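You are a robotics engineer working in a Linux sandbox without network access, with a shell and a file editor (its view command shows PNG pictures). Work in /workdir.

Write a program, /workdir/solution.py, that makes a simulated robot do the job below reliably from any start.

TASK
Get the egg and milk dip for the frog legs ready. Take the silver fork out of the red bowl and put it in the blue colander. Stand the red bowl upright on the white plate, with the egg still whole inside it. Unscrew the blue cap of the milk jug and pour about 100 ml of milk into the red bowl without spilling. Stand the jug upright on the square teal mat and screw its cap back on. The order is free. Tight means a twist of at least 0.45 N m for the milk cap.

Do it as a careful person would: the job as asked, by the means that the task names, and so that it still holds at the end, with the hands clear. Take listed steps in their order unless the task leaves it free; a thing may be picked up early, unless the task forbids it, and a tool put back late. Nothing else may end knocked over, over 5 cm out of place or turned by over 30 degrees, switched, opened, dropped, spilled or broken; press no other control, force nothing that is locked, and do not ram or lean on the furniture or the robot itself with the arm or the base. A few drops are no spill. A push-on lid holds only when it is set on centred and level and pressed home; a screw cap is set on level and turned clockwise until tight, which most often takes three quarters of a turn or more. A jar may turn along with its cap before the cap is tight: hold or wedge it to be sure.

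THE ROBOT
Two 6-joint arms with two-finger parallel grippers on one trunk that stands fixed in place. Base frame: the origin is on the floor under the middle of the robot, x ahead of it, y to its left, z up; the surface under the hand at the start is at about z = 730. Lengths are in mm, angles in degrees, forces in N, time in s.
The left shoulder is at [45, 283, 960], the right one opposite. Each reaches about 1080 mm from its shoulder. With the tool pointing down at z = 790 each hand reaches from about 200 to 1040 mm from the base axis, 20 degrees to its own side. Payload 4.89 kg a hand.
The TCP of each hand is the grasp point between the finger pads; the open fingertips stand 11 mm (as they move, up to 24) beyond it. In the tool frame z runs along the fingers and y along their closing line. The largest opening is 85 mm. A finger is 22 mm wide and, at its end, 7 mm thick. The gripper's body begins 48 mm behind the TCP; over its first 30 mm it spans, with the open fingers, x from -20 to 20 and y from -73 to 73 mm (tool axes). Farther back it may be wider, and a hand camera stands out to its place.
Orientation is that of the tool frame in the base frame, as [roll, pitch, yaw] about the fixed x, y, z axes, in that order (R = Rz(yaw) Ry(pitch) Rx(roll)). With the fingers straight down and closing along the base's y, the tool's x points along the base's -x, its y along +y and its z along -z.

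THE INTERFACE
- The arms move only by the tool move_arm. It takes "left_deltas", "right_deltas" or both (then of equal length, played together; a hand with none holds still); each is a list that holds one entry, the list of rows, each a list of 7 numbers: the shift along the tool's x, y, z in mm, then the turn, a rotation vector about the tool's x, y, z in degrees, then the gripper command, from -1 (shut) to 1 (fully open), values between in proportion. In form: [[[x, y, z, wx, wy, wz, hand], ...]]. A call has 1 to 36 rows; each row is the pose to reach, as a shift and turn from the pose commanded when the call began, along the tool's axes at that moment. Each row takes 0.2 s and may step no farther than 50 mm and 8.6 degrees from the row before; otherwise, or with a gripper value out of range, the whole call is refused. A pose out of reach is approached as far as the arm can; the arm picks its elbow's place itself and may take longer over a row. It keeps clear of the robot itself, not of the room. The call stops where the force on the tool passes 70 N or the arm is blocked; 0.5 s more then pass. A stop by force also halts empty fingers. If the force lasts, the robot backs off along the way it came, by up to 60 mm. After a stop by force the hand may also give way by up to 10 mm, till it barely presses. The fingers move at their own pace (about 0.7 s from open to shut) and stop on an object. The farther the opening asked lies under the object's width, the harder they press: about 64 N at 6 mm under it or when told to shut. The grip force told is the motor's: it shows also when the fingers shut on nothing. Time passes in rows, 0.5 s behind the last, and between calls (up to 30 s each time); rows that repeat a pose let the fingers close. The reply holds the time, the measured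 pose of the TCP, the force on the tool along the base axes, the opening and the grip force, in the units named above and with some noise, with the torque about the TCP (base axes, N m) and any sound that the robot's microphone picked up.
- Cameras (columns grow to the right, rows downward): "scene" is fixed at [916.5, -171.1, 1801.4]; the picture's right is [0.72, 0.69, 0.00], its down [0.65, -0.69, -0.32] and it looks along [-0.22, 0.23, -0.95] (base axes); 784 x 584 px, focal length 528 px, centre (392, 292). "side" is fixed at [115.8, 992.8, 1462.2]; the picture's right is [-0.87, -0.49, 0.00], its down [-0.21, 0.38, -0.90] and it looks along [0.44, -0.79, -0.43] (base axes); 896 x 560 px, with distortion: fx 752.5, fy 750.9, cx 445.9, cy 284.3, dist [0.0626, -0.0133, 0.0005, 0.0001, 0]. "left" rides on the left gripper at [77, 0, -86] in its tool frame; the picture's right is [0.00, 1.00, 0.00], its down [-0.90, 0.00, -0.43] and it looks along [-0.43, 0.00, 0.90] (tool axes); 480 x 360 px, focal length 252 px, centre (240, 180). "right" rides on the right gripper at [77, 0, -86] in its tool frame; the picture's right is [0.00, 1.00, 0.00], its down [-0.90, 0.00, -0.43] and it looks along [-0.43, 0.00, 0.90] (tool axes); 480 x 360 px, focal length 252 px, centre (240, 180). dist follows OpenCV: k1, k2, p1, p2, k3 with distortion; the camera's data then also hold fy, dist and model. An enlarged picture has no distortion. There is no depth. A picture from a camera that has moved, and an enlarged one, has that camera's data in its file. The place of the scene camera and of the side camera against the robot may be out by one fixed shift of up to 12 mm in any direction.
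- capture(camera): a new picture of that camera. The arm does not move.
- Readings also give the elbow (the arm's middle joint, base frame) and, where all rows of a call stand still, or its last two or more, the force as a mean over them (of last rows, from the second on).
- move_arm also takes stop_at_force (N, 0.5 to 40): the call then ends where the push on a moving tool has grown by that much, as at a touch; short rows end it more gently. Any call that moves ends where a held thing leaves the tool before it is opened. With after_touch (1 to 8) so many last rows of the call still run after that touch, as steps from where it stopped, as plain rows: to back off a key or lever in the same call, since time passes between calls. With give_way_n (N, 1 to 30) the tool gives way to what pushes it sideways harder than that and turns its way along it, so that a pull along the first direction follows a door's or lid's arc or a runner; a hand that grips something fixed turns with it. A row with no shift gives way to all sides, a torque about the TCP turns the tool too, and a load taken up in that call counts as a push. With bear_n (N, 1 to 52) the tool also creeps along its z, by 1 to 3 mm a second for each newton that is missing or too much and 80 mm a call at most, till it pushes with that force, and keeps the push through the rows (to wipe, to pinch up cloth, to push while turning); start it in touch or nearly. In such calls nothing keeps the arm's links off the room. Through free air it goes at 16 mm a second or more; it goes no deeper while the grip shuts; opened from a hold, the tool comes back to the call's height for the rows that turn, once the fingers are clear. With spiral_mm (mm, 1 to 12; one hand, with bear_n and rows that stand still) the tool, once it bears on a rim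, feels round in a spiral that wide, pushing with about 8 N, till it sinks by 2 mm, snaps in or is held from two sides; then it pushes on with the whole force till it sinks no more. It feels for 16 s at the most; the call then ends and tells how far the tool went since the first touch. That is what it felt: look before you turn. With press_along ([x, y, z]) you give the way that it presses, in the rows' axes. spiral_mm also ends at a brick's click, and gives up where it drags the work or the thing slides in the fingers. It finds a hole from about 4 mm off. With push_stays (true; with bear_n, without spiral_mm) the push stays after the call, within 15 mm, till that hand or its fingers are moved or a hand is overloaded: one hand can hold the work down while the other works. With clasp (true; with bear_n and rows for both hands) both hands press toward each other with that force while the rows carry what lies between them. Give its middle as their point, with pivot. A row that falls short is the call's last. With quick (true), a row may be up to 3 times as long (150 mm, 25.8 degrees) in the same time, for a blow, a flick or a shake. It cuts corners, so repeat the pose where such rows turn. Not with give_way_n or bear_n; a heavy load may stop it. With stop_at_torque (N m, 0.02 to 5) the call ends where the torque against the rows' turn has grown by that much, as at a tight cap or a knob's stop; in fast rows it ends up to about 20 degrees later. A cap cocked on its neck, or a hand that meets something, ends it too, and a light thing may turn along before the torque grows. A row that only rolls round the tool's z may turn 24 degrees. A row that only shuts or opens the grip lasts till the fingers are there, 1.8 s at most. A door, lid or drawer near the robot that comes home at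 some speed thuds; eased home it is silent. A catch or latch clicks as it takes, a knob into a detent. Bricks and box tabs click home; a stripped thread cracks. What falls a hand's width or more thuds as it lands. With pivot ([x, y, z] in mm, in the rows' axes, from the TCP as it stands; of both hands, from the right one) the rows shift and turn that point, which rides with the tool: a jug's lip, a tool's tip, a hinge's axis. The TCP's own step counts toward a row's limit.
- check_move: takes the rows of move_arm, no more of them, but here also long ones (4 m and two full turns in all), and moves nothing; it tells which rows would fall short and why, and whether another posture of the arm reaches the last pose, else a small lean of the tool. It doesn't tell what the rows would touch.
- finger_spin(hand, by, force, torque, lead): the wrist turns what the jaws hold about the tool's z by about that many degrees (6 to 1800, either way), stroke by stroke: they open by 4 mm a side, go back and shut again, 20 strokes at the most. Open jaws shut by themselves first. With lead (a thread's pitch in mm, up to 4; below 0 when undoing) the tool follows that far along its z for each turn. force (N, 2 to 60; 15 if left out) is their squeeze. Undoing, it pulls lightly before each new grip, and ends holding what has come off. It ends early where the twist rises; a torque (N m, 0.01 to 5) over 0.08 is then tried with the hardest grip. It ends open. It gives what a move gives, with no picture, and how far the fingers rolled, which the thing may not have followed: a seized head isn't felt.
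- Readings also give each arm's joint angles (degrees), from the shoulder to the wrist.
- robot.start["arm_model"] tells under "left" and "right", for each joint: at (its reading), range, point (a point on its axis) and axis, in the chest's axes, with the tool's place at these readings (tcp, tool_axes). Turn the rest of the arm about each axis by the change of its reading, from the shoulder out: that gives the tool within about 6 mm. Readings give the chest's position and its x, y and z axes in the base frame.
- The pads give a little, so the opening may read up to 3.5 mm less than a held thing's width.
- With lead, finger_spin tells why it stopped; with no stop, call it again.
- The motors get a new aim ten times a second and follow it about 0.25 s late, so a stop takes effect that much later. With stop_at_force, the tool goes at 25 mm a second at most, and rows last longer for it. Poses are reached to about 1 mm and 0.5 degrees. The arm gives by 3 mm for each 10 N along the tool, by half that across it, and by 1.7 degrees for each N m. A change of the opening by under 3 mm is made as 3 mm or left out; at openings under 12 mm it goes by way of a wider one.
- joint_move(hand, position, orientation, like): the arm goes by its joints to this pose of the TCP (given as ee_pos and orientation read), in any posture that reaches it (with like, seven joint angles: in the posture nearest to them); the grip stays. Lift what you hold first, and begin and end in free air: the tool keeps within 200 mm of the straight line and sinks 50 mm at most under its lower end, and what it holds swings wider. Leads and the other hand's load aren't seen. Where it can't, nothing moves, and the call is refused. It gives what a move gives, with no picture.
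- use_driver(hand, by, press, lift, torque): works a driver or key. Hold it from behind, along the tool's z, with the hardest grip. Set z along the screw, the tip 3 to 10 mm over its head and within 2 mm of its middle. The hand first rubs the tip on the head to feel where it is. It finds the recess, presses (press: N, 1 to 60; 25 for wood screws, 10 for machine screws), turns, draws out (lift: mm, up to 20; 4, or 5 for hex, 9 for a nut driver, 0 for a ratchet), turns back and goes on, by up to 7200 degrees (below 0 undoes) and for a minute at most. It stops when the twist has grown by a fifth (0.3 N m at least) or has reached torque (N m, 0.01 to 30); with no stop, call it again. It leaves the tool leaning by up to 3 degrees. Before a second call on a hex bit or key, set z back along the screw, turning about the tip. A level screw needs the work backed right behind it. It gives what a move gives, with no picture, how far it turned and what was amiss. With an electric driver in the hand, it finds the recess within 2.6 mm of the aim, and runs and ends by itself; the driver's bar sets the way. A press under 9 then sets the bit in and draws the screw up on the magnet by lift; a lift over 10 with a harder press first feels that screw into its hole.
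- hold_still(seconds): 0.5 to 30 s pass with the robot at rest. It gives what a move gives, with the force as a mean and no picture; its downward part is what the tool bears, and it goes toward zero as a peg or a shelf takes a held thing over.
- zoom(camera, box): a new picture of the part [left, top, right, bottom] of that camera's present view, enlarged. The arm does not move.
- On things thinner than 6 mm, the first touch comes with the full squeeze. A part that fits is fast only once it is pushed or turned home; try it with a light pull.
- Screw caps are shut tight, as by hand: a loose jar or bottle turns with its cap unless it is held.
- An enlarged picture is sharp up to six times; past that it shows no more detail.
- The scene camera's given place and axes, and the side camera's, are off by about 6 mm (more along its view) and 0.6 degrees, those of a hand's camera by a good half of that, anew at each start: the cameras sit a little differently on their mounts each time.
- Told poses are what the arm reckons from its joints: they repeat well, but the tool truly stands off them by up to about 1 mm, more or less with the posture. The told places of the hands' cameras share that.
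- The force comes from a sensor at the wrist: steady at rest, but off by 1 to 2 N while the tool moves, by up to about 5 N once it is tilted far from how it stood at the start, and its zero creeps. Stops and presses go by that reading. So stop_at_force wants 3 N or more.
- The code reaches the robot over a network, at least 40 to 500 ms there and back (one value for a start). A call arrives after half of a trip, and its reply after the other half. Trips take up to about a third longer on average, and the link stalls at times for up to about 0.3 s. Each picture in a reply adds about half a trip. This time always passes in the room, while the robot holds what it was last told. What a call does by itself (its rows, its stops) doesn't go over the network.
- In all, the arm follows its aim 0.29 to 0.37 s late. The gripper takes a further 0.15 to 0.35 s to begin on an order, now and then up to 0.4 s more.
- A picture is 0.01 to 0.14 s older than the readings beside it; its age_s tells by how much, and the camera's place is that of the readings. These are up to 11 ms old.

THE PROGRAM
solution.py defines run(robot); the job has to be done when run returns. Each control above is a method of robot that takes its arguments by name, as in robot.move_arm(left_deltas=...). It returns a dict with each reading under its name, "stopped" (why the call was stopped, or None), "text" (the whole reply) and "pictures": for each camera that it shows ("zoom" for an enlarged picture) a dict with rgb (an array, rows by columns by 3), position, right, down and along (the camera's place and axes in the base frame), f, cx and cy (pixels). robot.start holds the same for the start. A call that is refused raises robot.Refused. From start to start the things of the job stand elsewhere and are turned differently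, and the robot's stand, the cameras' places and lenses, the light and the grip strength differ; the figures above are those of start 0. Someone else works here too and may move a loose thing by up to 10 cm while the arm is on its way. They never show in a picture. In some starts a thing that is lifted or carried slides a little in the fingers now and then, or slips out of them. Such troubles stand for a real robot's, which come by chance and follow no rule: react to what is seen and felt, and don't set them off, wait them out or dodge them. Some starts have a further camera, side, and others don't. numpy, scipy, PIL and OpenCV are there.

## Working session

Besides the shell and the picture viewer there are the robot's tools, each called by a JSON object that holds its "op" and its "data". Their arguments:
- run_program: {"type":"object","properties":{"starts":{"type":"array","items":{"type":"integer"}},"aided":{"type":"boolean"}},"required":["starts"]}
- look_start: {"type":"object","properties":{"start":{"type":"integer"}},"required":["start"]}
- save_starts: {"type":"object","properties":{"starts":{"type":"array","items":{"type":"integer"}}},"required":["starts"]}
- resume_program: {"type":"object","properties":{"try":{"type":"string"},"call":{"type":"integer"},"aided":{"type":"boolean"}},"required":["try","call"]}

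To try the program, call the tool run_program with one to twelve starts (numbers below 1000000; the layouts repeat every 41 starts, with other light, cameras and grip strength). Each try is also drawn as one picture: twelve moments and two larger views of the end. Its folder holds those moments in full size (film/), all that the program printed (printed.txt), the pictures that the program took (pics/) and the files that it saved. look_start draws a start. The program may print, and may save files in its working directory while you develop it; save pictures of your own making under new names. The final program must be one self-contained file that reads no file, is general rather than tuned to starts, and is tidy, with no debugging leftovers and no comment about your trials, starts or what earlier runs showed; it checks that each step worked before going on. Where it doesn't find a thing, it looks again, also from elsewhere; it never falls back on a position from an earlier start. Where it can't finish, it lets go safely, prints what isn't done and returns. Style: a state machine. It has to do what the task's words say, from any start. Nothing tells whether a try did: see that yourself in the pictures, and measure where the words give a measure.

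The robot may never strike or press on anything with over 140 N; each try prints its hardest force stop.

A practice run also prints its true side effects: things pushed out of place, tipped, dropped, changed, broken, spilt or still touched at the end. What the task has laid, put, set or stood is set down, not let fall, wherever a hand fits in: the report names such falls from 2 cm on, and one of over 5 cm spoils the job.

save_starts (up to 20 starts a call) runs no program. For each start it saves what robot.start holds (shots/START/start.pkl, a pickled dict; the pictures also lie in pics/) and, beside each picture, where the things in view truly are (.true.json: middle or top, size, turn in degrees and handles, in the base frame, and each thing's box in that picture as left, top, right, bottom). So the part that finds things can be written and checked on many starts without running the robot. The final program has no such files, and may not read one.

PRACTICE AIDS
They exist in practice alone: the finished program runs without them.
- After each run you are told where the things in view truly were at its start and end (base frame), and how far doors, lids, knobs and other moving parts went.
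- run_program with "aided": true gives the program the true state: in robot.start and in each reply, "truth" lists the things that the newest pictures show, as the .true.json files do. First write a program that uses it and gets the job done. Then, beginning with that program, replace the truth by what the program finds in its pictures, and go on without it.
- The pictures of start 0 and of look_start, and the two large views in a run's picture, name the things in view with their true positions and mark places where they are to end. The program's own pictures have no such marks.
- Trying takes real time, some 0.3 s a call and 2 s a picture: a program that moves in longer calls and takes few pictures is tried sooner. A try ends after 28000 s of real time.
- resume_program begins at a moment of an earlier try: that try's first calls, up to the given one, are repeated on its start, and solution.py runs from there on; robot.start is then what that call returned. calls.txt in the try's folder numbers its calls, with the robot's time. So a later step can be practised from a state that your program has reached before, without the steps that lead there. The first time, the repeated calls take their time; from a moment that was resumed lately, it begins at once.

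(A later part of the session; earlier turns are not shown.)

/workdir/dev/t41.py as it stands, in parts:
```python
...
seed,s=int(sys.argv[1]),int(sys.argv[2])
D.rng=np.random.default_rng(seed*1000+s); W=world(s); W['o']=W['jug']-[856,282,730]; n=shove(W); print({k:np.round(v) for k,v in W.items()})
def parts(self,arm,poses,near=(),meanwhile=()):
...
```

View /workdir/runs/037_start54/film.png

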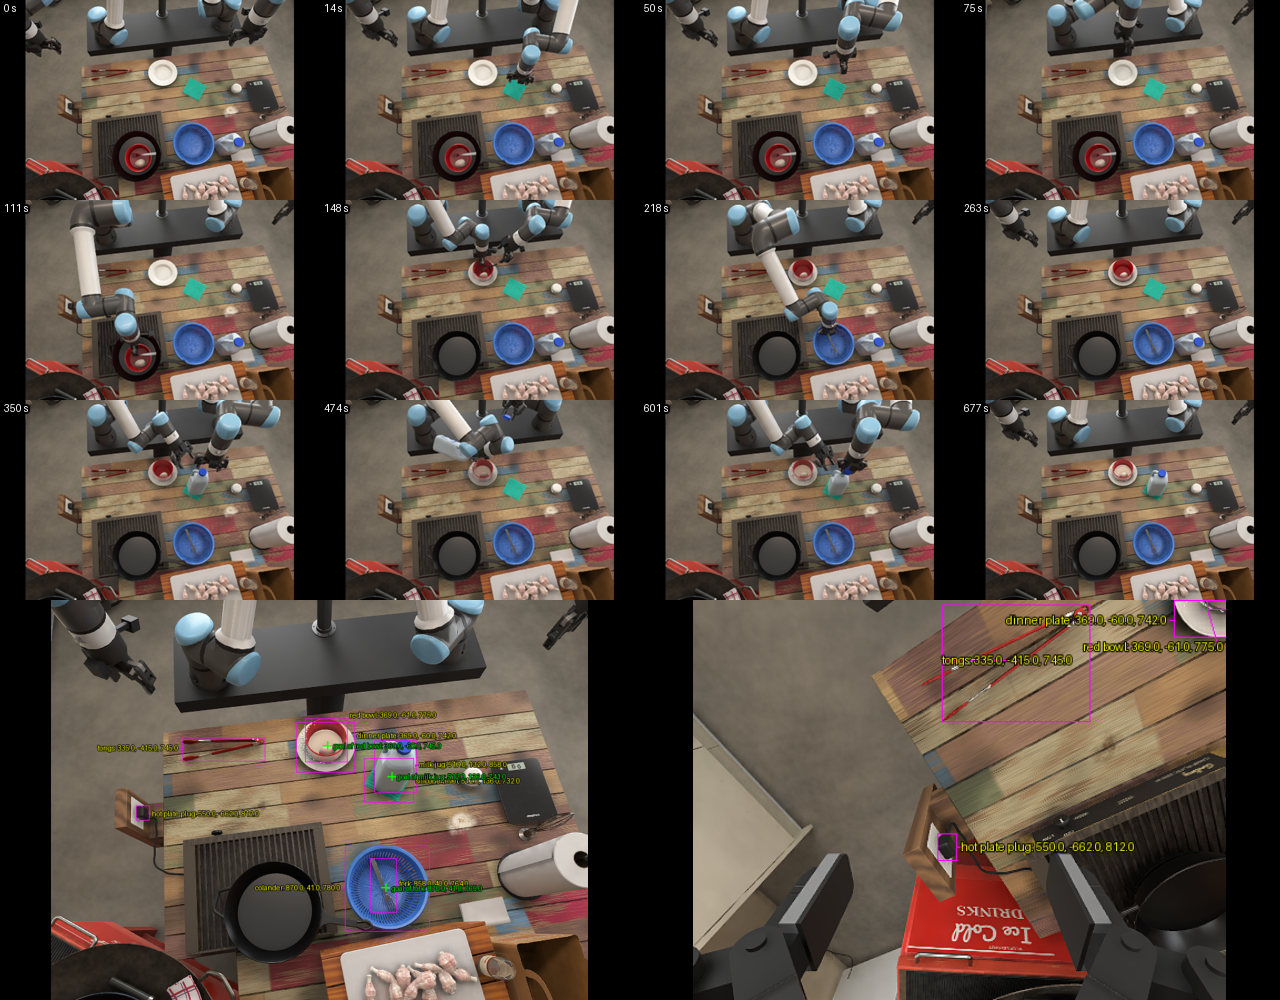

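```bash
cd /workdir/dev; awk '$1>222 && $1<275{printf "%s %s %s;",$1,$2,substr($4,1,4)}' ../runs/037_start54/calls.txt; echo; sed -i 's/n=shove(W);/n=shove(W) if len(sys.argv)<5 else None;/' t41.py; python3 t41.py 21 20 60 nomv | cut -c1-150
```

```text
223 480.6 zoom;224 482.0 hold;225 482.3 zoom;226 483.6 move;227 483.8 zoom;228 485.1 move;229 485.4 zoom;230 487.9 move;231 492.6 hold;232 492.9 zoom;233 496.6 move;234 500.6 move;235 500.8 zoom;236 503.8 move;237 509.1 move;238 511.8 move;239 512.1 zoom;240 515.0 move;241 515.3 zoom;242 517.5 move;243 519.4 move;244 522.1 move;245 525.6 move;246 528.1 move;247 530.0 move;248 532.6 move;249 534.7 move;250 539.0 move;251 539.3 capt;252 543.7 move;253 544.0 zoom;254 544.4 zoom;255 549.7 move;256 550.0 zoom;257 552.1 move;258 555.6 move;259 557.7 move;260 561.5 move;261 561.7 zoom;262 565.3 move;263 567.4 move;264 570.1 move;265 574.9 move;266 575.1 zoom;267 575.6 capt;268 578.6 move;269 582.9 move;270 584.8 move;271 587.3 move;272 587.8 zoom;273 592.1 move;274 592.4 zoom;
{'bowl': array([ 857., -220.,  823.]), 'plate': array([328.,   0., 730.]), 'mat': array([513., 274., 730.]), 'col': array([820.,  91., 730.]), 'jug': 
('right', [284.0, -37.0, 932.0], ('base', -26))
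('right', [281.0, -33.0, 932.0], ('base', -26))
('right', [288.0, -41.0, 932.0], ('base', -15))
('right', [278.0, -29.0, 932.0], ('base', -26))
('right', [292.0, -44.0, 932.0], ('base', -9))
('right', [275.0, -24.0, 932.0], ('base', -26))
('right', [296.0, -47.0, 932.0], ('base', -7))
('right', [273.0, -20.0, 932.0], ('base', -26))
('right', [301.0, -50.0, 932.0], ('base', 12))
('right', [271.0, -15.0, 932.0], ('trunk', -29))
('right', [306.0, -52.0, 932.0], ('base', 28))
('right', [270.0, -10.0, 932.0], ('trunk', -38))
('right', [311.0, -54.0, 932.0], ('trunk', 34))
('right', [269.0, -4.0, 932.0], ('trunk', -36))
('right', [316.0, -55.0, 932.0], ('trunk', 32))
('right', [268.0, 1.0, 932.0], ('trunk', -31))
('right', [321.0, -56.0, 932.0], ('trunk', 31))
('right', [268.0, 6.0, 932.0], ('trunk', -38))
('right', [326.0, -57.0, 932.0], ('trunk', 31))
('right', [269.0, 11.0, 932.0], ('trunk', -37))
('right', [332.0, -57.0, 932.0], ('trunk', 31))
('right', [270.0, 17.0, 932.0], ('trunk', -30))
('right', [337.0, -56.0, 932.0], ('trunk', 33))
('right', [342.0, -55.0, 932.0], ('trunk', 35))
('left', [176.0, -29.0, 1045.0], ('trunk', -119))
('left', [173.0, 12.0, 1045.0], ('trunk', -111))
('left', [190.0, -67.0, 1045.0], ('trunk', -99))
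('left', [180.0, 52.0, 1045.0], ('trunk', -52))
('left', [213.0, -101.0, 1045.0], ('other', -72))
('left', [198.0, 88.0, 1045.0], ('other', -29))
('left', [244.0, -127.0, 1045.0], ('other', -90))
('left', [224.0, 119.0, 1045.0], ('other', -39))
('left', [281.0, -144.0, 1045.0], ('other', -90))
('left', [214.0, -21.0, 1064.0], ('trunk', -114))
('left', [212.0, 10.0, 1064.0], ('trunk', -68))
('left', [225.0, -49.0, 1064.0], ('trunk', -99))
('left', [218.0, 40.0, 1064.0], ('other', -52))
('left', [242.0, -75.0, 1064.0], ('trunk', -42))
('left', [231.0, 67.0, 1064.0], ('other', -61))
('left', [265.0, -94.0, 1064.0], ('other', -83))
('left', [250.0, 90.0, 1064.0], ('other', -73))
('left', [293.0, -107.0, 1064.0], ('other', -80))
('left', [124.0, -40.0, 1104.0], ('trunk', -129))
('left', [120.0, 14.0, 1104.0], ('trunk', -135))
('left', [142.0, -92.0, 1104.0], ('trunk', -91))
('left', [129.0, 68.0, 1104.0], ('trunk', -57))
('left', [173.0, -137.0, 1104.0], ('other', -86))
('left', [153.0, 117.0, 1104.0], ('other', -1))
('left', [215.0, -172.0, 1104.0], ('other', -79))
('left', [188.0, 159.0, 1104.0], ('other', -10))
('left', [264.0, -195.0, 1104.0], ('other', -81))
('left', [171.0, -30.0, 1130.0], ('trunk', -117))
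('left', [167.0, 12.0, 1130.0], ('trunk', -89))
('left', [185.0, -70.0, 1130.0], ('trunk', -107))
('left', [175.0, 53.0, 1130.0], ('trunk', -41))
('left', [209.0, -105.0, 1130.0], ('trunk', -37))
('left', [193.0, 91.0, 1130.0], ('other', -37))
('left', [241.0, -132.0, 1130.0], ('other', -71))
('left', [220.0, 124.0, 1130.0], ('other', -57))
('left', [279.0, -150.0, 1130.0], ('other', -87))
```

```bash
cd /workdir/dev; ls; wc -l src/*.py; cat build.py; cat t41.py
```

```text
bowlonly.py
build.py
common.py
d2.py
d3.py
dbg.py
dry.py
e1.py
e2.py
e3.py
e4.py
e5.py
e6.py
e7.py
forkswing.py
inj.py
keys.py
lg
lib0.py
plan.py
rs.py
sh
sh.py
shallow.py
sol.py
src
src_bak_0940
src_bak_1040
t1.py
t10.py
t11.py
t12.py
t13.py
t14.py
t15.py
t16.py
t2.py
t3.py
t30.py
t31.py
t32.py
t33.py
t34.py
t35.py
t36.py
t37.py
t38.py
t39.py
t4.py
t40.py
t41.py
t42.py
t43.py
t44.py
t45.py
t46.py
t47.py
t5.py
t6.py
t7.py
t8.py
t9.py
tA.py
weigh.py
x1.py
  110 src/10_head.py
   99 src/20_view.py
  162 src/30_shapes.py
  114 src/40_parts.py
  322 src/50_arm.py
  139 src/60_cell.py
  621 src/70_job.py
 1567 total
import glob,sys
src=''.join(open(f).read() for f in sorted(glob.glob('/workdir/dev/src/*.py')))
open('/workdir/dev/sol.py','w').write(src)
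if len(sys.argv)>1:
    extra=''.join(open(f).read() for f in sys.argv[1:] if f!='final')
    open('/workdir/solution.py','w').write(src+extra)
import sys, sol, traceback; import dry as D
from dry import *
seed,s=int(sys.argv[1]),int(sys.argv[2])
D.rng=np.random.default_rng(seed*1000+s); W=world(s); W['o']=W['jug']-[856,282,730]; n=shove(W) if len(sys.argv)<5 else None; print({k:np.round(v) for k,v in W.items()})
def parts(self,arm,poses,near=(),meanwhile=()):
    sl=arm.slack(poses)
    if sl<0: return ('slack',round(max(sl,-999)),[None if posture(arm.side,p) is None else posture(arm.side,p)[0].round().tolist() for p in (poses[0],poses[-1])])
    other=self.left if arm is self.right else self.right
    balls=np.vstack([arm.balls(p) for p in poses])
    d={'slack':3*sl,'trunk':beside(balls,*TRUNK),'base':beside(balls,*BASE),'other':min(between(balls,other.balls(p)) for p in meanwhile or [other.pose])}
    for sh,f in self.at.items():
        if sh not in near: d[sh.name]=beside(balls,at_height(f,0),max(sh.radius,60),f[2]+sh.top)
    k=min(d,key=d.get); return (k,round(d[k]))
hist=[]
r0=Cell.room
def room(self,arm,poses,near=(),meanwhile=()):
    hist.append((arm.name,poses[-1].p.round().tolist(),parts(self,arm,poses,near,meanwhile))); return r0(self,arm,poses,near,meanwhile)
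Cell.room=room
def rec(self):
    for h in hist[-int(sys.argv[3]):]: print(h)
    raise SystemExit
Job.recover=rec
D.dry(load(s),W)
```

```bash
cd /workdir/dev; cat src/70_job.py
```

```text
# ---------------------------------------------------------------- the job

MILK = 100.0
LIP = np.array([-18.0, 0.0, 248.0])
WAIT_TILT, FIRST_TILT, LAST_TILT = 60.0, 84.0, 106.0
JUG_CARRY = 860.0
CAP_GRIP, CAP_WIDTH, CAP_LOOSE = 257.5, 42.8, 3.5
HELD_CAP = Pose(CAP_GRIP * UP, tool(0.0))
HAND_OVER = Pose(np.array([500.0, -100.0, 1250.0]), tool(130.0, -35.0, 180.0))
CAP_TORQUE = 0.75
THREAD_PITCH = 3.5
TRIES = 5


def millilitres(level):
    """How much milk the bowl holds round the egg at that level."""
    return float(np.interp(level, (0, 13, 20.2, 45), (0, 22, 82, 330)))


def rim_grip(bowl, side, roll):
    """The tool on the bowl's rim at that bearing, leaning as the wall does."""
    return Pose(bowl + 63.7 * heading(side) + 57 * UP, tool(side + 180, 83.0, roll))


def fork_grip(fork, roll):
    return (fork @ Pose(np.zeros(3), tool(180.0, 65.0, roll))).back(9.0)


def cap_grip(jug, yaw, pitch=90.0):
    R = tool(yaw, pitch)
    return Pose(jug + (CAP_GRIP - 21) * UP + (90 - pitch) / 10 * UP - 21 * R[:, 2], R)


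def handle_grip(jug):
    """The tool on the handle's bar of a jug in that pose."""
    return jug @ Pose(HANDLE, tool(180.0, 40.0)).back(5.0)


def pouring(bowl, yaw, tilt):
    """The jug tipped toward that bearing with its lip over the bowl, as low as it clears the rim and the table."""
    R = slanted(np.zeros(3), yaw + 180, tilt).R
    offset = -20 * heading(yaw)
    points = (JUG.points - LIP) @ R.T + offset
    floor = np.interp(np.linalg.norm(points[:, :2], axis=1), (75, 115), (bowl[2] + BOWL.top + 18, TABLE + 60))
    return Pose(at_height(bowl + offset, np.max(floor - points[:, 2])) - R @ LIP, R)


def carried(jug):
    """That pose of the jug at the height where it passes over the other things."""
    return jug.moved((JUG_CARRY - (jug @ JUG.points)[:, 2].min()) * UP)


class State(Enum):
    PLAN = auto()
    SURVEY = auto()
    TAKE_BOWL = auto()
    STAND_BOWL = auto()
    TAKE_FORK = auto()
    LAY_FORK = auto()
    TAKE_JUG = auto()
    STAND_JUG = auto()
    HOLD_JUG = auto()
    UNSCREW = auto()
    POUR = auto()
    RETURN_JUG = auto()
    SCREW_ON = auto()
    FETCH_FORK = auto()
    FETCH_CAP = auto()
    TURN_CAP = auto()
    REVIEW = auto()
    RECOVER = auto()
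    GIVE_UP = auto()
    DONE = auto()


FORK_STATES = {State.TAKE_FORK, State.LAY_FORK, State.FETCH_FORK}


class Goal(Enum):
    BOWL = "the bowl on the plate"
    FORK = "the fork in the colander"
    JUG = "the jug on the mat"
    MILK = "the milk in the bowl"
    CAP = "the cap tight again"


class Job(Cell):
    """The state machine: each state is the method of its name and returns the next state."""

    def __init__(self, robot):
        super().__init__(robot)
        self.done = set()
        self.surveyed = False
        self.jug_top = CAP
        self.setbacks, self.blocks = Counter(), Counter()

    def run(self):
        state = State.PLAN
        while state is not State.DONE:
            self.blocked = self.blocks[state]
            try:
                state = getattr(self, state.name.lower())()
            except Trouble as trouble:
                print(f"{state.name}: {trouble}")
                self.blocks[state] += isinstance(trouble, Blocked)
                self.setbacks[state] += 1
                state = State.RECOVER if self.setbacks[state] < TRIES else State.GIVE_UP
        missing = [goal.value for goal in Goal if goal not in self.done]
        print("Not done: " + ", ".join(missing) if missing else "The dip is ready.")

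    def plan(self):
        """Picks the next step from what is done and what the hands hold; only the fork can be left out."""
        left, right, done = self.left.load, self.right.load, self.done
        given_up = {state for state, count in self.setbacks.items() if count >= TRIES}
        if given_up - FORK_STATES:
            return State.DONE
        if not self.surveyed:
            return State.SURVEY
        if Goal.BOWL not in done:
            return State.STAND_BOWL if right is BOWL else State.TAKE_BOWL
        if Goal.FORK not in done and not given_up:
            return State.LAY_FORK if right is FORK else State.TAKE_FORK
        if Goal.JUG not in done and self.jug_top is CAP and right is not JUG:
            return State.STAND_JUG if left is JUG else State.TAKE_JUG
        if Goal.CAP in done:
            return State.REVIEW
        if Goal.JUG in done and self.jug_top is MOUTH and left is not CAP:
            return State.FETCH_CAP
        if right is not JUG:
            return State.HOLD_JUG
        if self.jug_top is CAP:
            return State.UNSCREW
        if Goal.MILK not in done:
            return State.POUR
        return State.SCREW_ON if Goal.JUG in done else State.RETURN_JUG

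    def survey(self):
        for arm in (self.left, self.right):
            arm.travel(arm.rest)
        view = self.scene.look()
        for shape in (BOWL, COLANDER, PLATE, MAT, CAP):
            seen = find(view, shape, HEIGHTS[shape])
            if seen.score > SURE[shape]:
                self.at[shape] = seen.foot
        shifts = []
        for arm, shape in ((self.left, MAT), (self.right, PLATE)):
            self.align(arm, shape)
            arm.travel(arm.rest)
            foot = self.at[shape]
            seemed = self.glance(self.scene, shape, 60.0)
            shifts += [] if seemed is None else [foot - seemed]
            self.at[shape] = foot
        if shifts:
            self.scene.mount = self.scene.mount.moved(np.mean(shifts, axis=0) @ view.pose.R)
            self.scene.whole = self.scene.look()
        self.surveyed = True
        return State.PLAN

    # ------------------------------------------------------------ the bowl

    def take_bowl(self):
        arm = self.right
        self.left.travel(self.left.rest)
        bowl = self.locate(arm, BOWL)
        view = arm.zoom(bowl + 60 * UP, 100.0)
        fork, egg = fork_in_bowl(view, bowl), egg_in_bowl(view, bowl)

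        def room(option):
            grips = [rim_grip(bowl + rise * UP, *option) for rise in (0, 80)]
            return min(self.room(arm, grips, (BOWL, PLATE)), math.inf if egg is None else apart(egg, grips[0].p) - 30)

        sides = [side for side in arm.facing(bowl) + 180 + swings(20, 180)
                 if fork is None or abs(wrap(side - bearing(fork.p - bowl))) > 55]
        grip = self.roomiest([(side, roll) for side in sides for roll in (90.0, -90.0)], room)
        arm.travel(rim_grip(bowl, *grip).back(78.0))
        bowl = self.still_there(arm, BOWL)
        arm.reach(rim_grip(bowl, *grip), 38.0)
        arm.take(BOWL, slanted(bowl, 0.0), 5.2)
        del self.at[BOWL]
        arm.go(arm.pose.moved(88 * UP), 60.0)
        return State.STAND_BOWL

    def stand_bowl(self):
        arm, watcher = self.right, self.left
        if PLATE not in self.at:
            self.search(watcher, PLATE)
        self.was_moved(PLATE)
        hover = at_height(self.at[PLATE], PLATE_WELL + 55)
        poses = (arm.putting(slanted(hover, arm.place.yaw + swing)) for swing in swings(20, 160))
        arm.travel(self.roomiest(poses, lambda pose: self.room(arm, steps(line(arm.pose, pose), 5), (PLATE, COLANDER))),
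                   110.0, arm.pose.p[2])
        plate = self.locate(watcher, PLATE, 50.0)
        if apart(plate, hover) > 25:
            watcher.travel(watcher.rest)
            raise Trouble("the plate has been moved")
        for _ in range(2):
            arm.believe(bowl_in_fingers(watcher.zoom(arm.place.p + 40 * UP, 120.0), arm.place))
            short = arm.lower(slanted(at_height(plate, PLATE_WELL), arm.place.yaw), 4.0)
            if short < 9:
                break
        if short > 45:
            raise Trouble(f"the bowl came to rest {short:.0f} mm above the plate's well")
        self.at[BOWL] = arm.place.p
        arm.leave(32.0)
        bowl = self.glance(watcher, BOWL)
        if bowl is None or apart(bowl, plate) > 10 or abs(bowl[2] - PLATE_WELL) > 6:
            raise Trouble("the bowl doesn't stand in the middle of the plate")
        self.done.add(Goal.BOWL)
        watcher.travel(watcher.rest)
        return State.PLAN

    # ------------------------------------------------------------ the fork

    def take_fork(self):
        arm = self.right
        self.locate(arm, COLANDER)
        for pitch in (88.0, 72.0):
            bowl = self.locate(arm, BOWL, pitch)
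            view = arm.zoom(bowl + 60 * UP, 100.0)
            fork = fork_in_bowl(view, bowl)
            if fork is not None:
                break
        else:
            return State.PLAN if self.fork_is_laid() else State.FETCH_FORK
        if egg_in_bowl(view, bowl) is None:
            print("The egg isn't to be seen in the bowl.")
        fork = fork @ SAME.moved([20.0, 0.0, 0.0])
        roll = self.roomiest((0.0, 180.0), lambda roll: self.room(arm, [fork_grip(fork, roll)], (BOWL, PLATE)))
        arm.travel(fork_grip(fork, roll).back(70.0))
        fork = fork.moved(at_height(self.still_there(arm, BOWL) - bowl, 0))
        arm.reach(fork_grip(fork, roll), 38.0)
        arm.take(FORK, fork, 14.0)
        arm.go(arm.pose.moved(120 * UP), 80.0)
        return State.LAY_FORK

    def lay_fork(self):
        arm = self.right
        self.was_moved(COLANDER)
        colander = self.at[COLANDER]
        poses = (arm.putting(slanted(colander + 68 * heading(side) + 57 * UP, side, tilt))
                 for tilt in (11.0, 5.0) for side in 195 + swings(15, 165))
        pose = self.roomiest(poses, lambda pose: self.room(arm, [pose.back(130.0), pose], (COLANDER,)), 15.0)
        arm.travel(pose.back(130.0), 150.0)
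        if self.was_moved(COLANDER):
            raise Trouble("the colander has been moved")
        for _ in range(3):
            if arm.feel(pose, 5.5) < 20:
                break
        arm.leave(30.0)
        if not self.fork_is_laid():
            raise Trouble("the fork isn't to be seen in the colander")
        return State.PLAN

    def fork_is_laid(self):
        """Looks into the colander for the fork, and withdraws the hand."""
        arm = self.right
        colander = self.locate(arm, COLANDER)
        if fork_in_colander(arm.zoom(colander + 35 * UP, 110.0), colander) is not None:
            self.done.add(Goal.FORK)
        arm.travel(arm.rest)
        return Goal.FORK in self.done

    # ------------------------------------------------------------ the jug

    def find_jug(self):
        """The standing jug's pose with x toward its handle, by the left hand's camera."""
        for pitch in (80.0, 65.0, 50.0):
            foot = self.locate(self.left, self.jug_top, pitch)
            yaw = handle_bearing(self.left.zoom(foot + 170 * UP, 110.0), foot)
            if yaw is not None:
                return slanted(foot, yaw)
        raise Trouble("the jug's handle can't be made out")

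    def jug_places(self):
        """The poses of the jug on the mat that leave the right hand most room at the handle."""
        arm, mat = self.right, at_height(self.at[MAT], MAT_TOP)
        places = [slanted(mat, arm.facing(mat) + 180 + swing) for swing in swings(15, 75)]
        rooms = [self.room(arm, [grip.back(70.0), grip], (MAT,), [self.left.rest]) for grip in map(handle_grip, places)]
        return [place for place, room in zip(places, rooms) if room >= min(30.0, max(rooms) - 5)]

    def mat_under(self, jug):
        """Where the mat lies, seen past the jug with the left hand's camera."""
        self.left.travel(self.vantage(self.left, jug + 70 * UP, 420.0, 50.0))
        mat = self.glance(self.left, MAT, 110.0)
        if mat is None or apart(jug, mat) > 30:
            raise Trouble("the mat isn't under the jug")
        return mat

    def check_jug_on_mat(self):
        if apart(self.mat_under(self.at[self.jug_top]), self.locate(self.left, self.jug_top)) > 12:
            raise Trouble("the jug doesn't stand on the middle of the mat")
        self.done.add(Goal.JUG)

    def take_jug(self):
        arm = self.left
        self.right.travel(self.right.rest)
        jug = self.find_jug()
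        options = [(arm.facing(jug.p) + swing, pitch) for pitch in (70.0, 60.0, 50.0) for swing in swings(20, 60)]
        grip = self.roomiest(options, lambda option: self.room(
            arm, [cap_grip(jug.p, *option), cap_grip(jug.p + 60 * UP, *option)], (CAP,)), 15.0)
        arm.travel(cap_grip(jug.p, *grip).back(85.0))
        jug = Pose(self.still_there(arm, CAP), jug.R)
        arm.reach(cap_grip(jug.p, *grip), 70.0)
        arm.take(JUG, jug, CAP_WIDTH)
        del self.at[CAP]
        arm.go(arm.pose.moved(60 * UP), 60.0)
        return State.STAND_JUG

    def stand_jug(self):
        arm = self.left
        if MAT not in self.at:
            self.search(self.right, MAT)
        self.was_moved(MAT)
        start = arm.place

        def route(place, rise, aside):
            goal = Pose(at_height(place.p, TABLE + rise), place.R)
            first = Pose(at_height(start.p, TABLE + rise), start.R)
            via = first.toward(goal, 0.5).moved(aside * np.cross(UP, heading(bearing(goal.p - first.p))))
            return [arm.putting(pose) for pose in (first, via, goal)]

        places = self.jug_places()
        routes = (route(place, rise, aside) for rise in (60.0, 130.0) for place in places for aside in swings(50, 150))
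        way = self.roomiest(routes, lambda way: self.room(arm, steps(through(way), 15)), 12.0)
        arm.go(way[0], 80.0)
        arm.follow(through(way), 110.0)
        if self.was_moved(MAT):
            raise Trouble("the mat has been moved")
        self.set_jug_down(arm, 70.0)
        self.check_jug_on_mat()
        return State.PLAN

    def set_jug_down(self, arm, opening):
        short = arm.lower(slanted(at_height(self.at[MAT], MAT_TOP), arm.place.yaw), 3.0)
        if short > 25:
            raise Trouble(f"the jug came to rest {short:.0f} mm above the mat")
        self.at[self.jug_top] = at_height(arm.place.p, MAT_TOP)
        arm.leave(opening)

    def hold_jug(self):
        arm = self.right
        jug = self.find_jug()
        grip = handle_grip(jug)
        ways = [line(arm.pose, grip.back(70.0), bulge=bulge) for bulge in (0.0, 50.0, 100.0)]
        try:
            arm.follow(self.roomiest(ways, lambda way: self.room(arm, steps(way, 9) + [grip], (self.jug_top,)), 15.0))
        except Trouble:
            if self.jug_top is CAP:
                self.done.discard(Goal.JUG)
            raise
        jug = Pose(self.still_there(self.left, self.jug_top), jug.R)
        arm.reach(handle_grip(jug), 47.0)
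        arm.take(JUG, jug, 15.7)
        return State.PLAN

    def over_cap(self, jug):
        """The left hand's grip on the cap from straight above."""
        arm = self.left
        grips = (cap_grip(jug, arm.facing(jug) + swing) for swing in swings(30, 90))
        return self.roomiest(grips, lambda grip: self.room(arm, [grip.back(85.0)], (CAP, MOUTH)))

    def reach_cap(self):
        arm = self.left
        grip = self.over_cap(self.locate(arm, CAP))
        arm.travel(grip.back(85.0))
        arm.reach(Pose(self.still_there(arm, CAP) + CAP_GRIP * UP, grip.R), 62.0)

    def lift_cap(self):
        """Lifts the loose cap off the neck, and looks that the jug is open."""
        arm = self.left
        arm.take(CAP, arm.pose @ HELD_CAP, CAP_WIDTH)
        self.at[MOUTH], self.jug_top = self.at.pop(CAP), MOUTH
        arm.go(arm.pose.back(60.0), 50.0)
        self.locate(arm, MOUTH, 88.0)

    def unscrew(self):
        self.reach_cap()
        stop, _ = self.left.spin(by=-720.0, force=50.0, lead=-THREAD_PITCH)
        if "come off" not in stop:
            raise Trouble(f"the cap didn't come off: {stop}")
        self.lift_cap()
        return State.PLAN

    def carry_jug(self, goal):
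        """Brings the open jug by its handle to that pose, over the other things."""
        arm = self.right
        start = arm.place
        arm.go(arm.putting(carried(start)), 80.0)
        arm.follow(lambda t: arm.putting(carried(start.toward(goal, t))), 110.0)

    def regard_jug(self):
        """Looks with the left hand's camera how the jug hangs in the right hand."""
        arm = self.right
        arm.grasp = arm.pose.inverse() @ jug_in_fingers(self.left.look(), arm.place)

    def pour(self):
        arm, watcher = self.right, self.left
        watcher.travel(watcher.rest)
        self.was_moved(BOWL)
        bowl = self.at[BOWL]
        self.at.pop(MOUTH, None)
        self.done.discard(Goal.JUG)

        def tipping(yaw):
            return [arm.putting(pouring(bowl, yaw, tilt)) for tilt in (WAIT_TILT, FIRST_TILT, 95.0, LAST_TILT)]

        yaws = [yaw for yaw in arm.facing(bowl) + swings(5, 90) if -15 < yaw < 105]
        yaw = self.roomiest(yaws, lambda yaw: self.room(arm, tipping(yaw), (BOWL, PLATE, MAT)))
        self.carry_jug(pouring(bowl, yaw, WAIT_TILT))
        posts = (aimed(bowl + 40 * UP, yaw - 90 + swing, pitch, distance)
                 for distance in (400.0, 480.0) for pitch in (48.0, 56.0) for swing in swings(15, 60))
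        sweep = (*tipping(yaw), arm.pose)
        watcher.travel(self.roomiest(posts, lambda post: self.room_to(watcher, post, meanwhile=sweep)))
        if self.glance(watcher, BOWL, 110.0) is None or apart(self.at[BOWL], bowl) > 25:
            raise Trouble("the bowl isn't under the jug")
        bowl = self.still_there(watcher, BOWL)
        self.tip(bowl, yaw, WAIT_TILT, 90.0)
        self.regard_jug()
        try:
            self.dose(bowl, yaw)
        finally:
            if arm.holds():
                self.tip(bowl, yaw, WAIT_TILT, 90.0)
        self.done.add(Goal.MILK)
        watcher.travel(watcher.rest)
        return State.PLAN

    def tip(self, bowl, yaw, tilt, speed):
        arm = self.right
        now = math.degrees(math.acos(arm.place.R[2, 2]))
        off = arm.place.p - pouring(bowl, yaw, now).p
        arm.follow(lambda t: arm.putting(pouring(bowl, yaw, now + t * (tilt - now)).moved((1 - t) * off)), speed)

    def dose(self, bowl, yaw):
        """Tips the jug bit by bit while the left camera gauges the milk; tips it back for each exact reading."""
        def gauge():
            view = self.left.zoom(bowl + 40 * UP, 90.0)
            seen = fit(view, BOWL, slanted(bowl, 0.0), 6.0)
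            if seen.score < 0.3 or apart(seen.foot, bowl) > 12:
                raise Trouble("the bowl is no longer under the jug")
            return millilitres(milk_level(view, bowl)), self.link.readings["time"]

        tilt = FIRST_TILT
        volume, then = gauge()
        while volume < MILK - 10:
            self.tip(bowl, yaw, tilt, 60.0)
            flow = 0.0
            while volume + 1.5 * flow < MILK - 3:
                if flow < 5:
                    tilt += 0.4 if volume else 0.8
                    if tilt > LAST_TILT:
                        raise Trouble(f"the jug gave only {volume:.0f} ml")
                    self.right.play([self.right.putting(pouring(bowl, yaw, tilt))])
                else:
                    self.link.wait(0.5)
                before, earlier = volume, then
                volume, then = gauge()
                flow = (volume - before) / (then - earlier)
            self.tip(bowl, yaw, tilt - 10, 120.0)
            self.link.wait(4.0)
            volume, then = gauge()
            tilt -= 0.4
        print(f"Poured about {volume:.0f} ml.")

    def return_jug(self):
        arm = self.right
        self.left.travel(self.left.rest)
        self.at.pop(MOUTH, None)
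        self.was_moved(MAT)
        place = self.jug_places()[0]
        self.carry_jug(place)
        arm.go(arm.putting(place.moved(45 * UP)), 80.0)
        self.mat_under(place.p)
        self.regard_jug()
        self.set_jug_down(arm, 47.0)
        self.check_jug_on_mat()
        return State.PLAN

    def screw_on(self):
        arm = self.left
        if arm.load is not CAP:
            raise Trouble("the cap isn't in the hand")
        seat = at_height(self.locate(arm, MOUTH, 88.0), MAT_TOP + CAP_LOOSE)
        grip = self.over_cap(seat)
        arm.travel(arm.putting(grip.back(85.0) @ HELD_CAP))
        arm.believe(fit(arm.zoom(arm.place.p + CAP.top * UP, 1.5 * CAP.radius), CAP, arm.place, 15.0))
        if arm.lower(Pose(seat, arm.place.R), 5.0) > 4:
            arm.wriggle()
        if arm.place.p[2] > seat[2] + 4:
            raise Trouble("the cap didn't go over the jug's neck")
        arm.let_go(55.0)
        self.at[CAP], self.jug_top = self.at.pop(MOUTH), CAP
        arm.go(grip, 50.0)
        stop, rolled = arm.spin(by=900.0, force=40.0, lead=THREAD_PITCH, torque=CAP_TORQUE)
        arm.leave(65.0)
        if "torque asked for" not in stop or rolled < 120:
            raise Trouble(f"the cap didn't run down its thread: {rolled:.0f} degrees, {stop}")
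        self.right.leave(47.0)
        if self.locate(arm, CAP)[2] > MAT_TOP + 2:
            raise Trouble("the cap stands too high")
        self.done.add(Goal.CAP)
        return State.PLAN

    # ------------------------------------------------------------ things that have slipped

    def fetch_fork(self):
        """Looks at the fallen fork from straight above, so that its height doesn't matter, and feels down to it."""
        arm = self.right
        middle = fork_fallen(self.scene.whole, self.scene.look())
        for _ in range(2):
            if middle is not None:
                arm.travel(self.vantage(arm, middle.p, 380.0, 90.0))
                middle = fork_near(arm.zoom(middle.p, 130.0), middle)
        if middle is None:
            raise Trouble("the fork is nowhere to be seen")
        grips = (fork_grip(Pose(at_height(middle @ [55, 0, 0], TABLE + 6), middle.R), roll) for roll in (0.0, 180.0))
        grip = self.roomiest(grips, lambda grip: self.room_to(arm, grip, (MAT, PLATE)), 15.0)
        arm.travel(grip.moved(135 * UP))
        arm.grip(28.0)
        arm.feel(grip, 4.0)
        arm.take(FORK, Pose(at_height(middle @ [72, 0, 0], arm.pose.p[2] - 25), middle.R), 12.0)
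        arm.go(arm.pose.moved(100 * UP), 80.0)
        return State.LAY_FORK

    def over_loose_cap(self, arm):
        """Brings that hand over the fallen cap; tells the grip on it, and the place of a jug that would wear it so."""
        below = (CAP.top - LOOSE_CAP.top - 2) * UP
        cap = self.locate(arm, LOOSE_CAP)
        options = [(arm.facing(cap) + swing, pitch) for pitch in (90.0, 70.0, 55.0) for swing in swings(30, 150)]
        yaw, pitch = self.roomiest(options, lambda option: self.room_to(
            arm, cap_grip(cap - below, *option), (LOOSE_CAP, MAT, PLATE)), 12.0)
        arm.travel(cap_grip(cap - below, yaw, pitch).back(70.0))
        foot = self.still_there(arm, LOOSE_CAP) - below
        return cap_grip(foot, yaw, pitch), slanted(foot, yaw)

    def take_loose_cap(self, arm, grip, place):
        arm.reach(grip, 58.0)
        arm.take(CAP, place, CAP_WIDTH)
        del self.at[LOOSE_CAP]
        arm.go(grip.moved(70 * UP), 80.0)

    def fetch_cap(self):
        """Looks for the cap on the jug's neck, then on the table; there the shut fingertips feel which side is up."""
        arm, jug = self.left, self.at[MOUTH]
        arm.travel(self.vantage(arm, jug + CAP.top * UP, 210.0))
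        if find(arm.look(), CAP, HEIGHTS[CAP], jug, 10.0).score > SURE[CAP]:
            self.at[CAP] = self.at.pop(MOUTH)
            self.reach_cap()
            self.lift_cap()
            return State.PLAN
        if self.right.load is JUG:
            self.right.leave(47.0)
        self.right.travel(self.right.rest)
        grip, place = self.over_loose_cap(arm)
        arm.grip(0.0)
        arm.go(grip.moved(35 * UP), 100.0)
        closed_side_up = arm.feel(grip.moved(5 * UP), 4.0, 2.0)
        arm.go(grip.back(70.0), 100.0)
        if not closed_side_up:
            arm.travel(arm.rest)
            return State.TURN_CAP
        self.take_loose_cap(arm, grip, place)
        return State.PLAN

    def turn_cap(self):
        """The right hand takes the overturned cap and holds its closed side out to the left hand."""
        left, right = self.left, self.right
        self.take_loose_cap(right, *self.over_loose_cap(right))
        right.travel(right.putting(HAND_OVER @ HELD_CAP))
        grip = right.place @ HELD_CAP @ Pose(31 * UP, turn([1, 1, 0], 180.0))
        left.travel(grip.back(90.0))
        left.reach(grip, 62.0)
        left.take(CAP, grip @ HELD_CAP, CAP_WIDTH)
        right.leave(62.0)
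        right.travel(right.rest)
        left.travel(left.rest)
        return State.PLAN

    # ------------------------------------------------------------ the end, and setbacks

    def review(self):
        """With the hands clear, looks whether the bowl and the jug still stand where they belong."""
        for arm in (self.left, self.right):
            arm.travel(arm.rest)
        for goal, shapes in ((Goal.BOWL, (BOWL, PLATE)), (Goal.JUG, (CAP, MAT))):
            for shape in shapes:
                self.was_moved(shape)
            if apart(*(self.at[shape] for shape in shapes)) > 25:
                self.done.discard(goal)
                raise Trouble(f"no longer true: {goal.value}")
        return State.DONE

    def recover(self):
        """Frees the empty hands, and withdraws each hand that carries no more than the cap."""
        for arm in (self.left, self.right):
            if not arm.holds():
                arm.let_go(max(arm.width + 15, 40.0))
            if arm.load in (None, CAP):
                if arm.pose.p[2] < CRUISE - 40:
                    arm.go(arm.pose.back(50.0), 80.0)
                arm.travel(arm.rest)
        return State.PLAN

    def give_up(self):
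        """Puts back what the hands hold where they took it, and clears them away."""
        for arm in (self.right, self.left):
            with suppress(Trouble):
                if arm.holds():
                    if max(arm.place.gap(arm.taken_from)) > 10:
                        arm.travel(arm.putting(arm.taken_from.moved(40 * UP)), 110.0)
                    arm.lower(arm.taken_from, 4.0)
                arm.leave(arm.width + 30)
            with suppress(Trouble):
                arm.travel(arm.rest)
        return State.PLAN


def run(robot):
    Job(robot).run()
```

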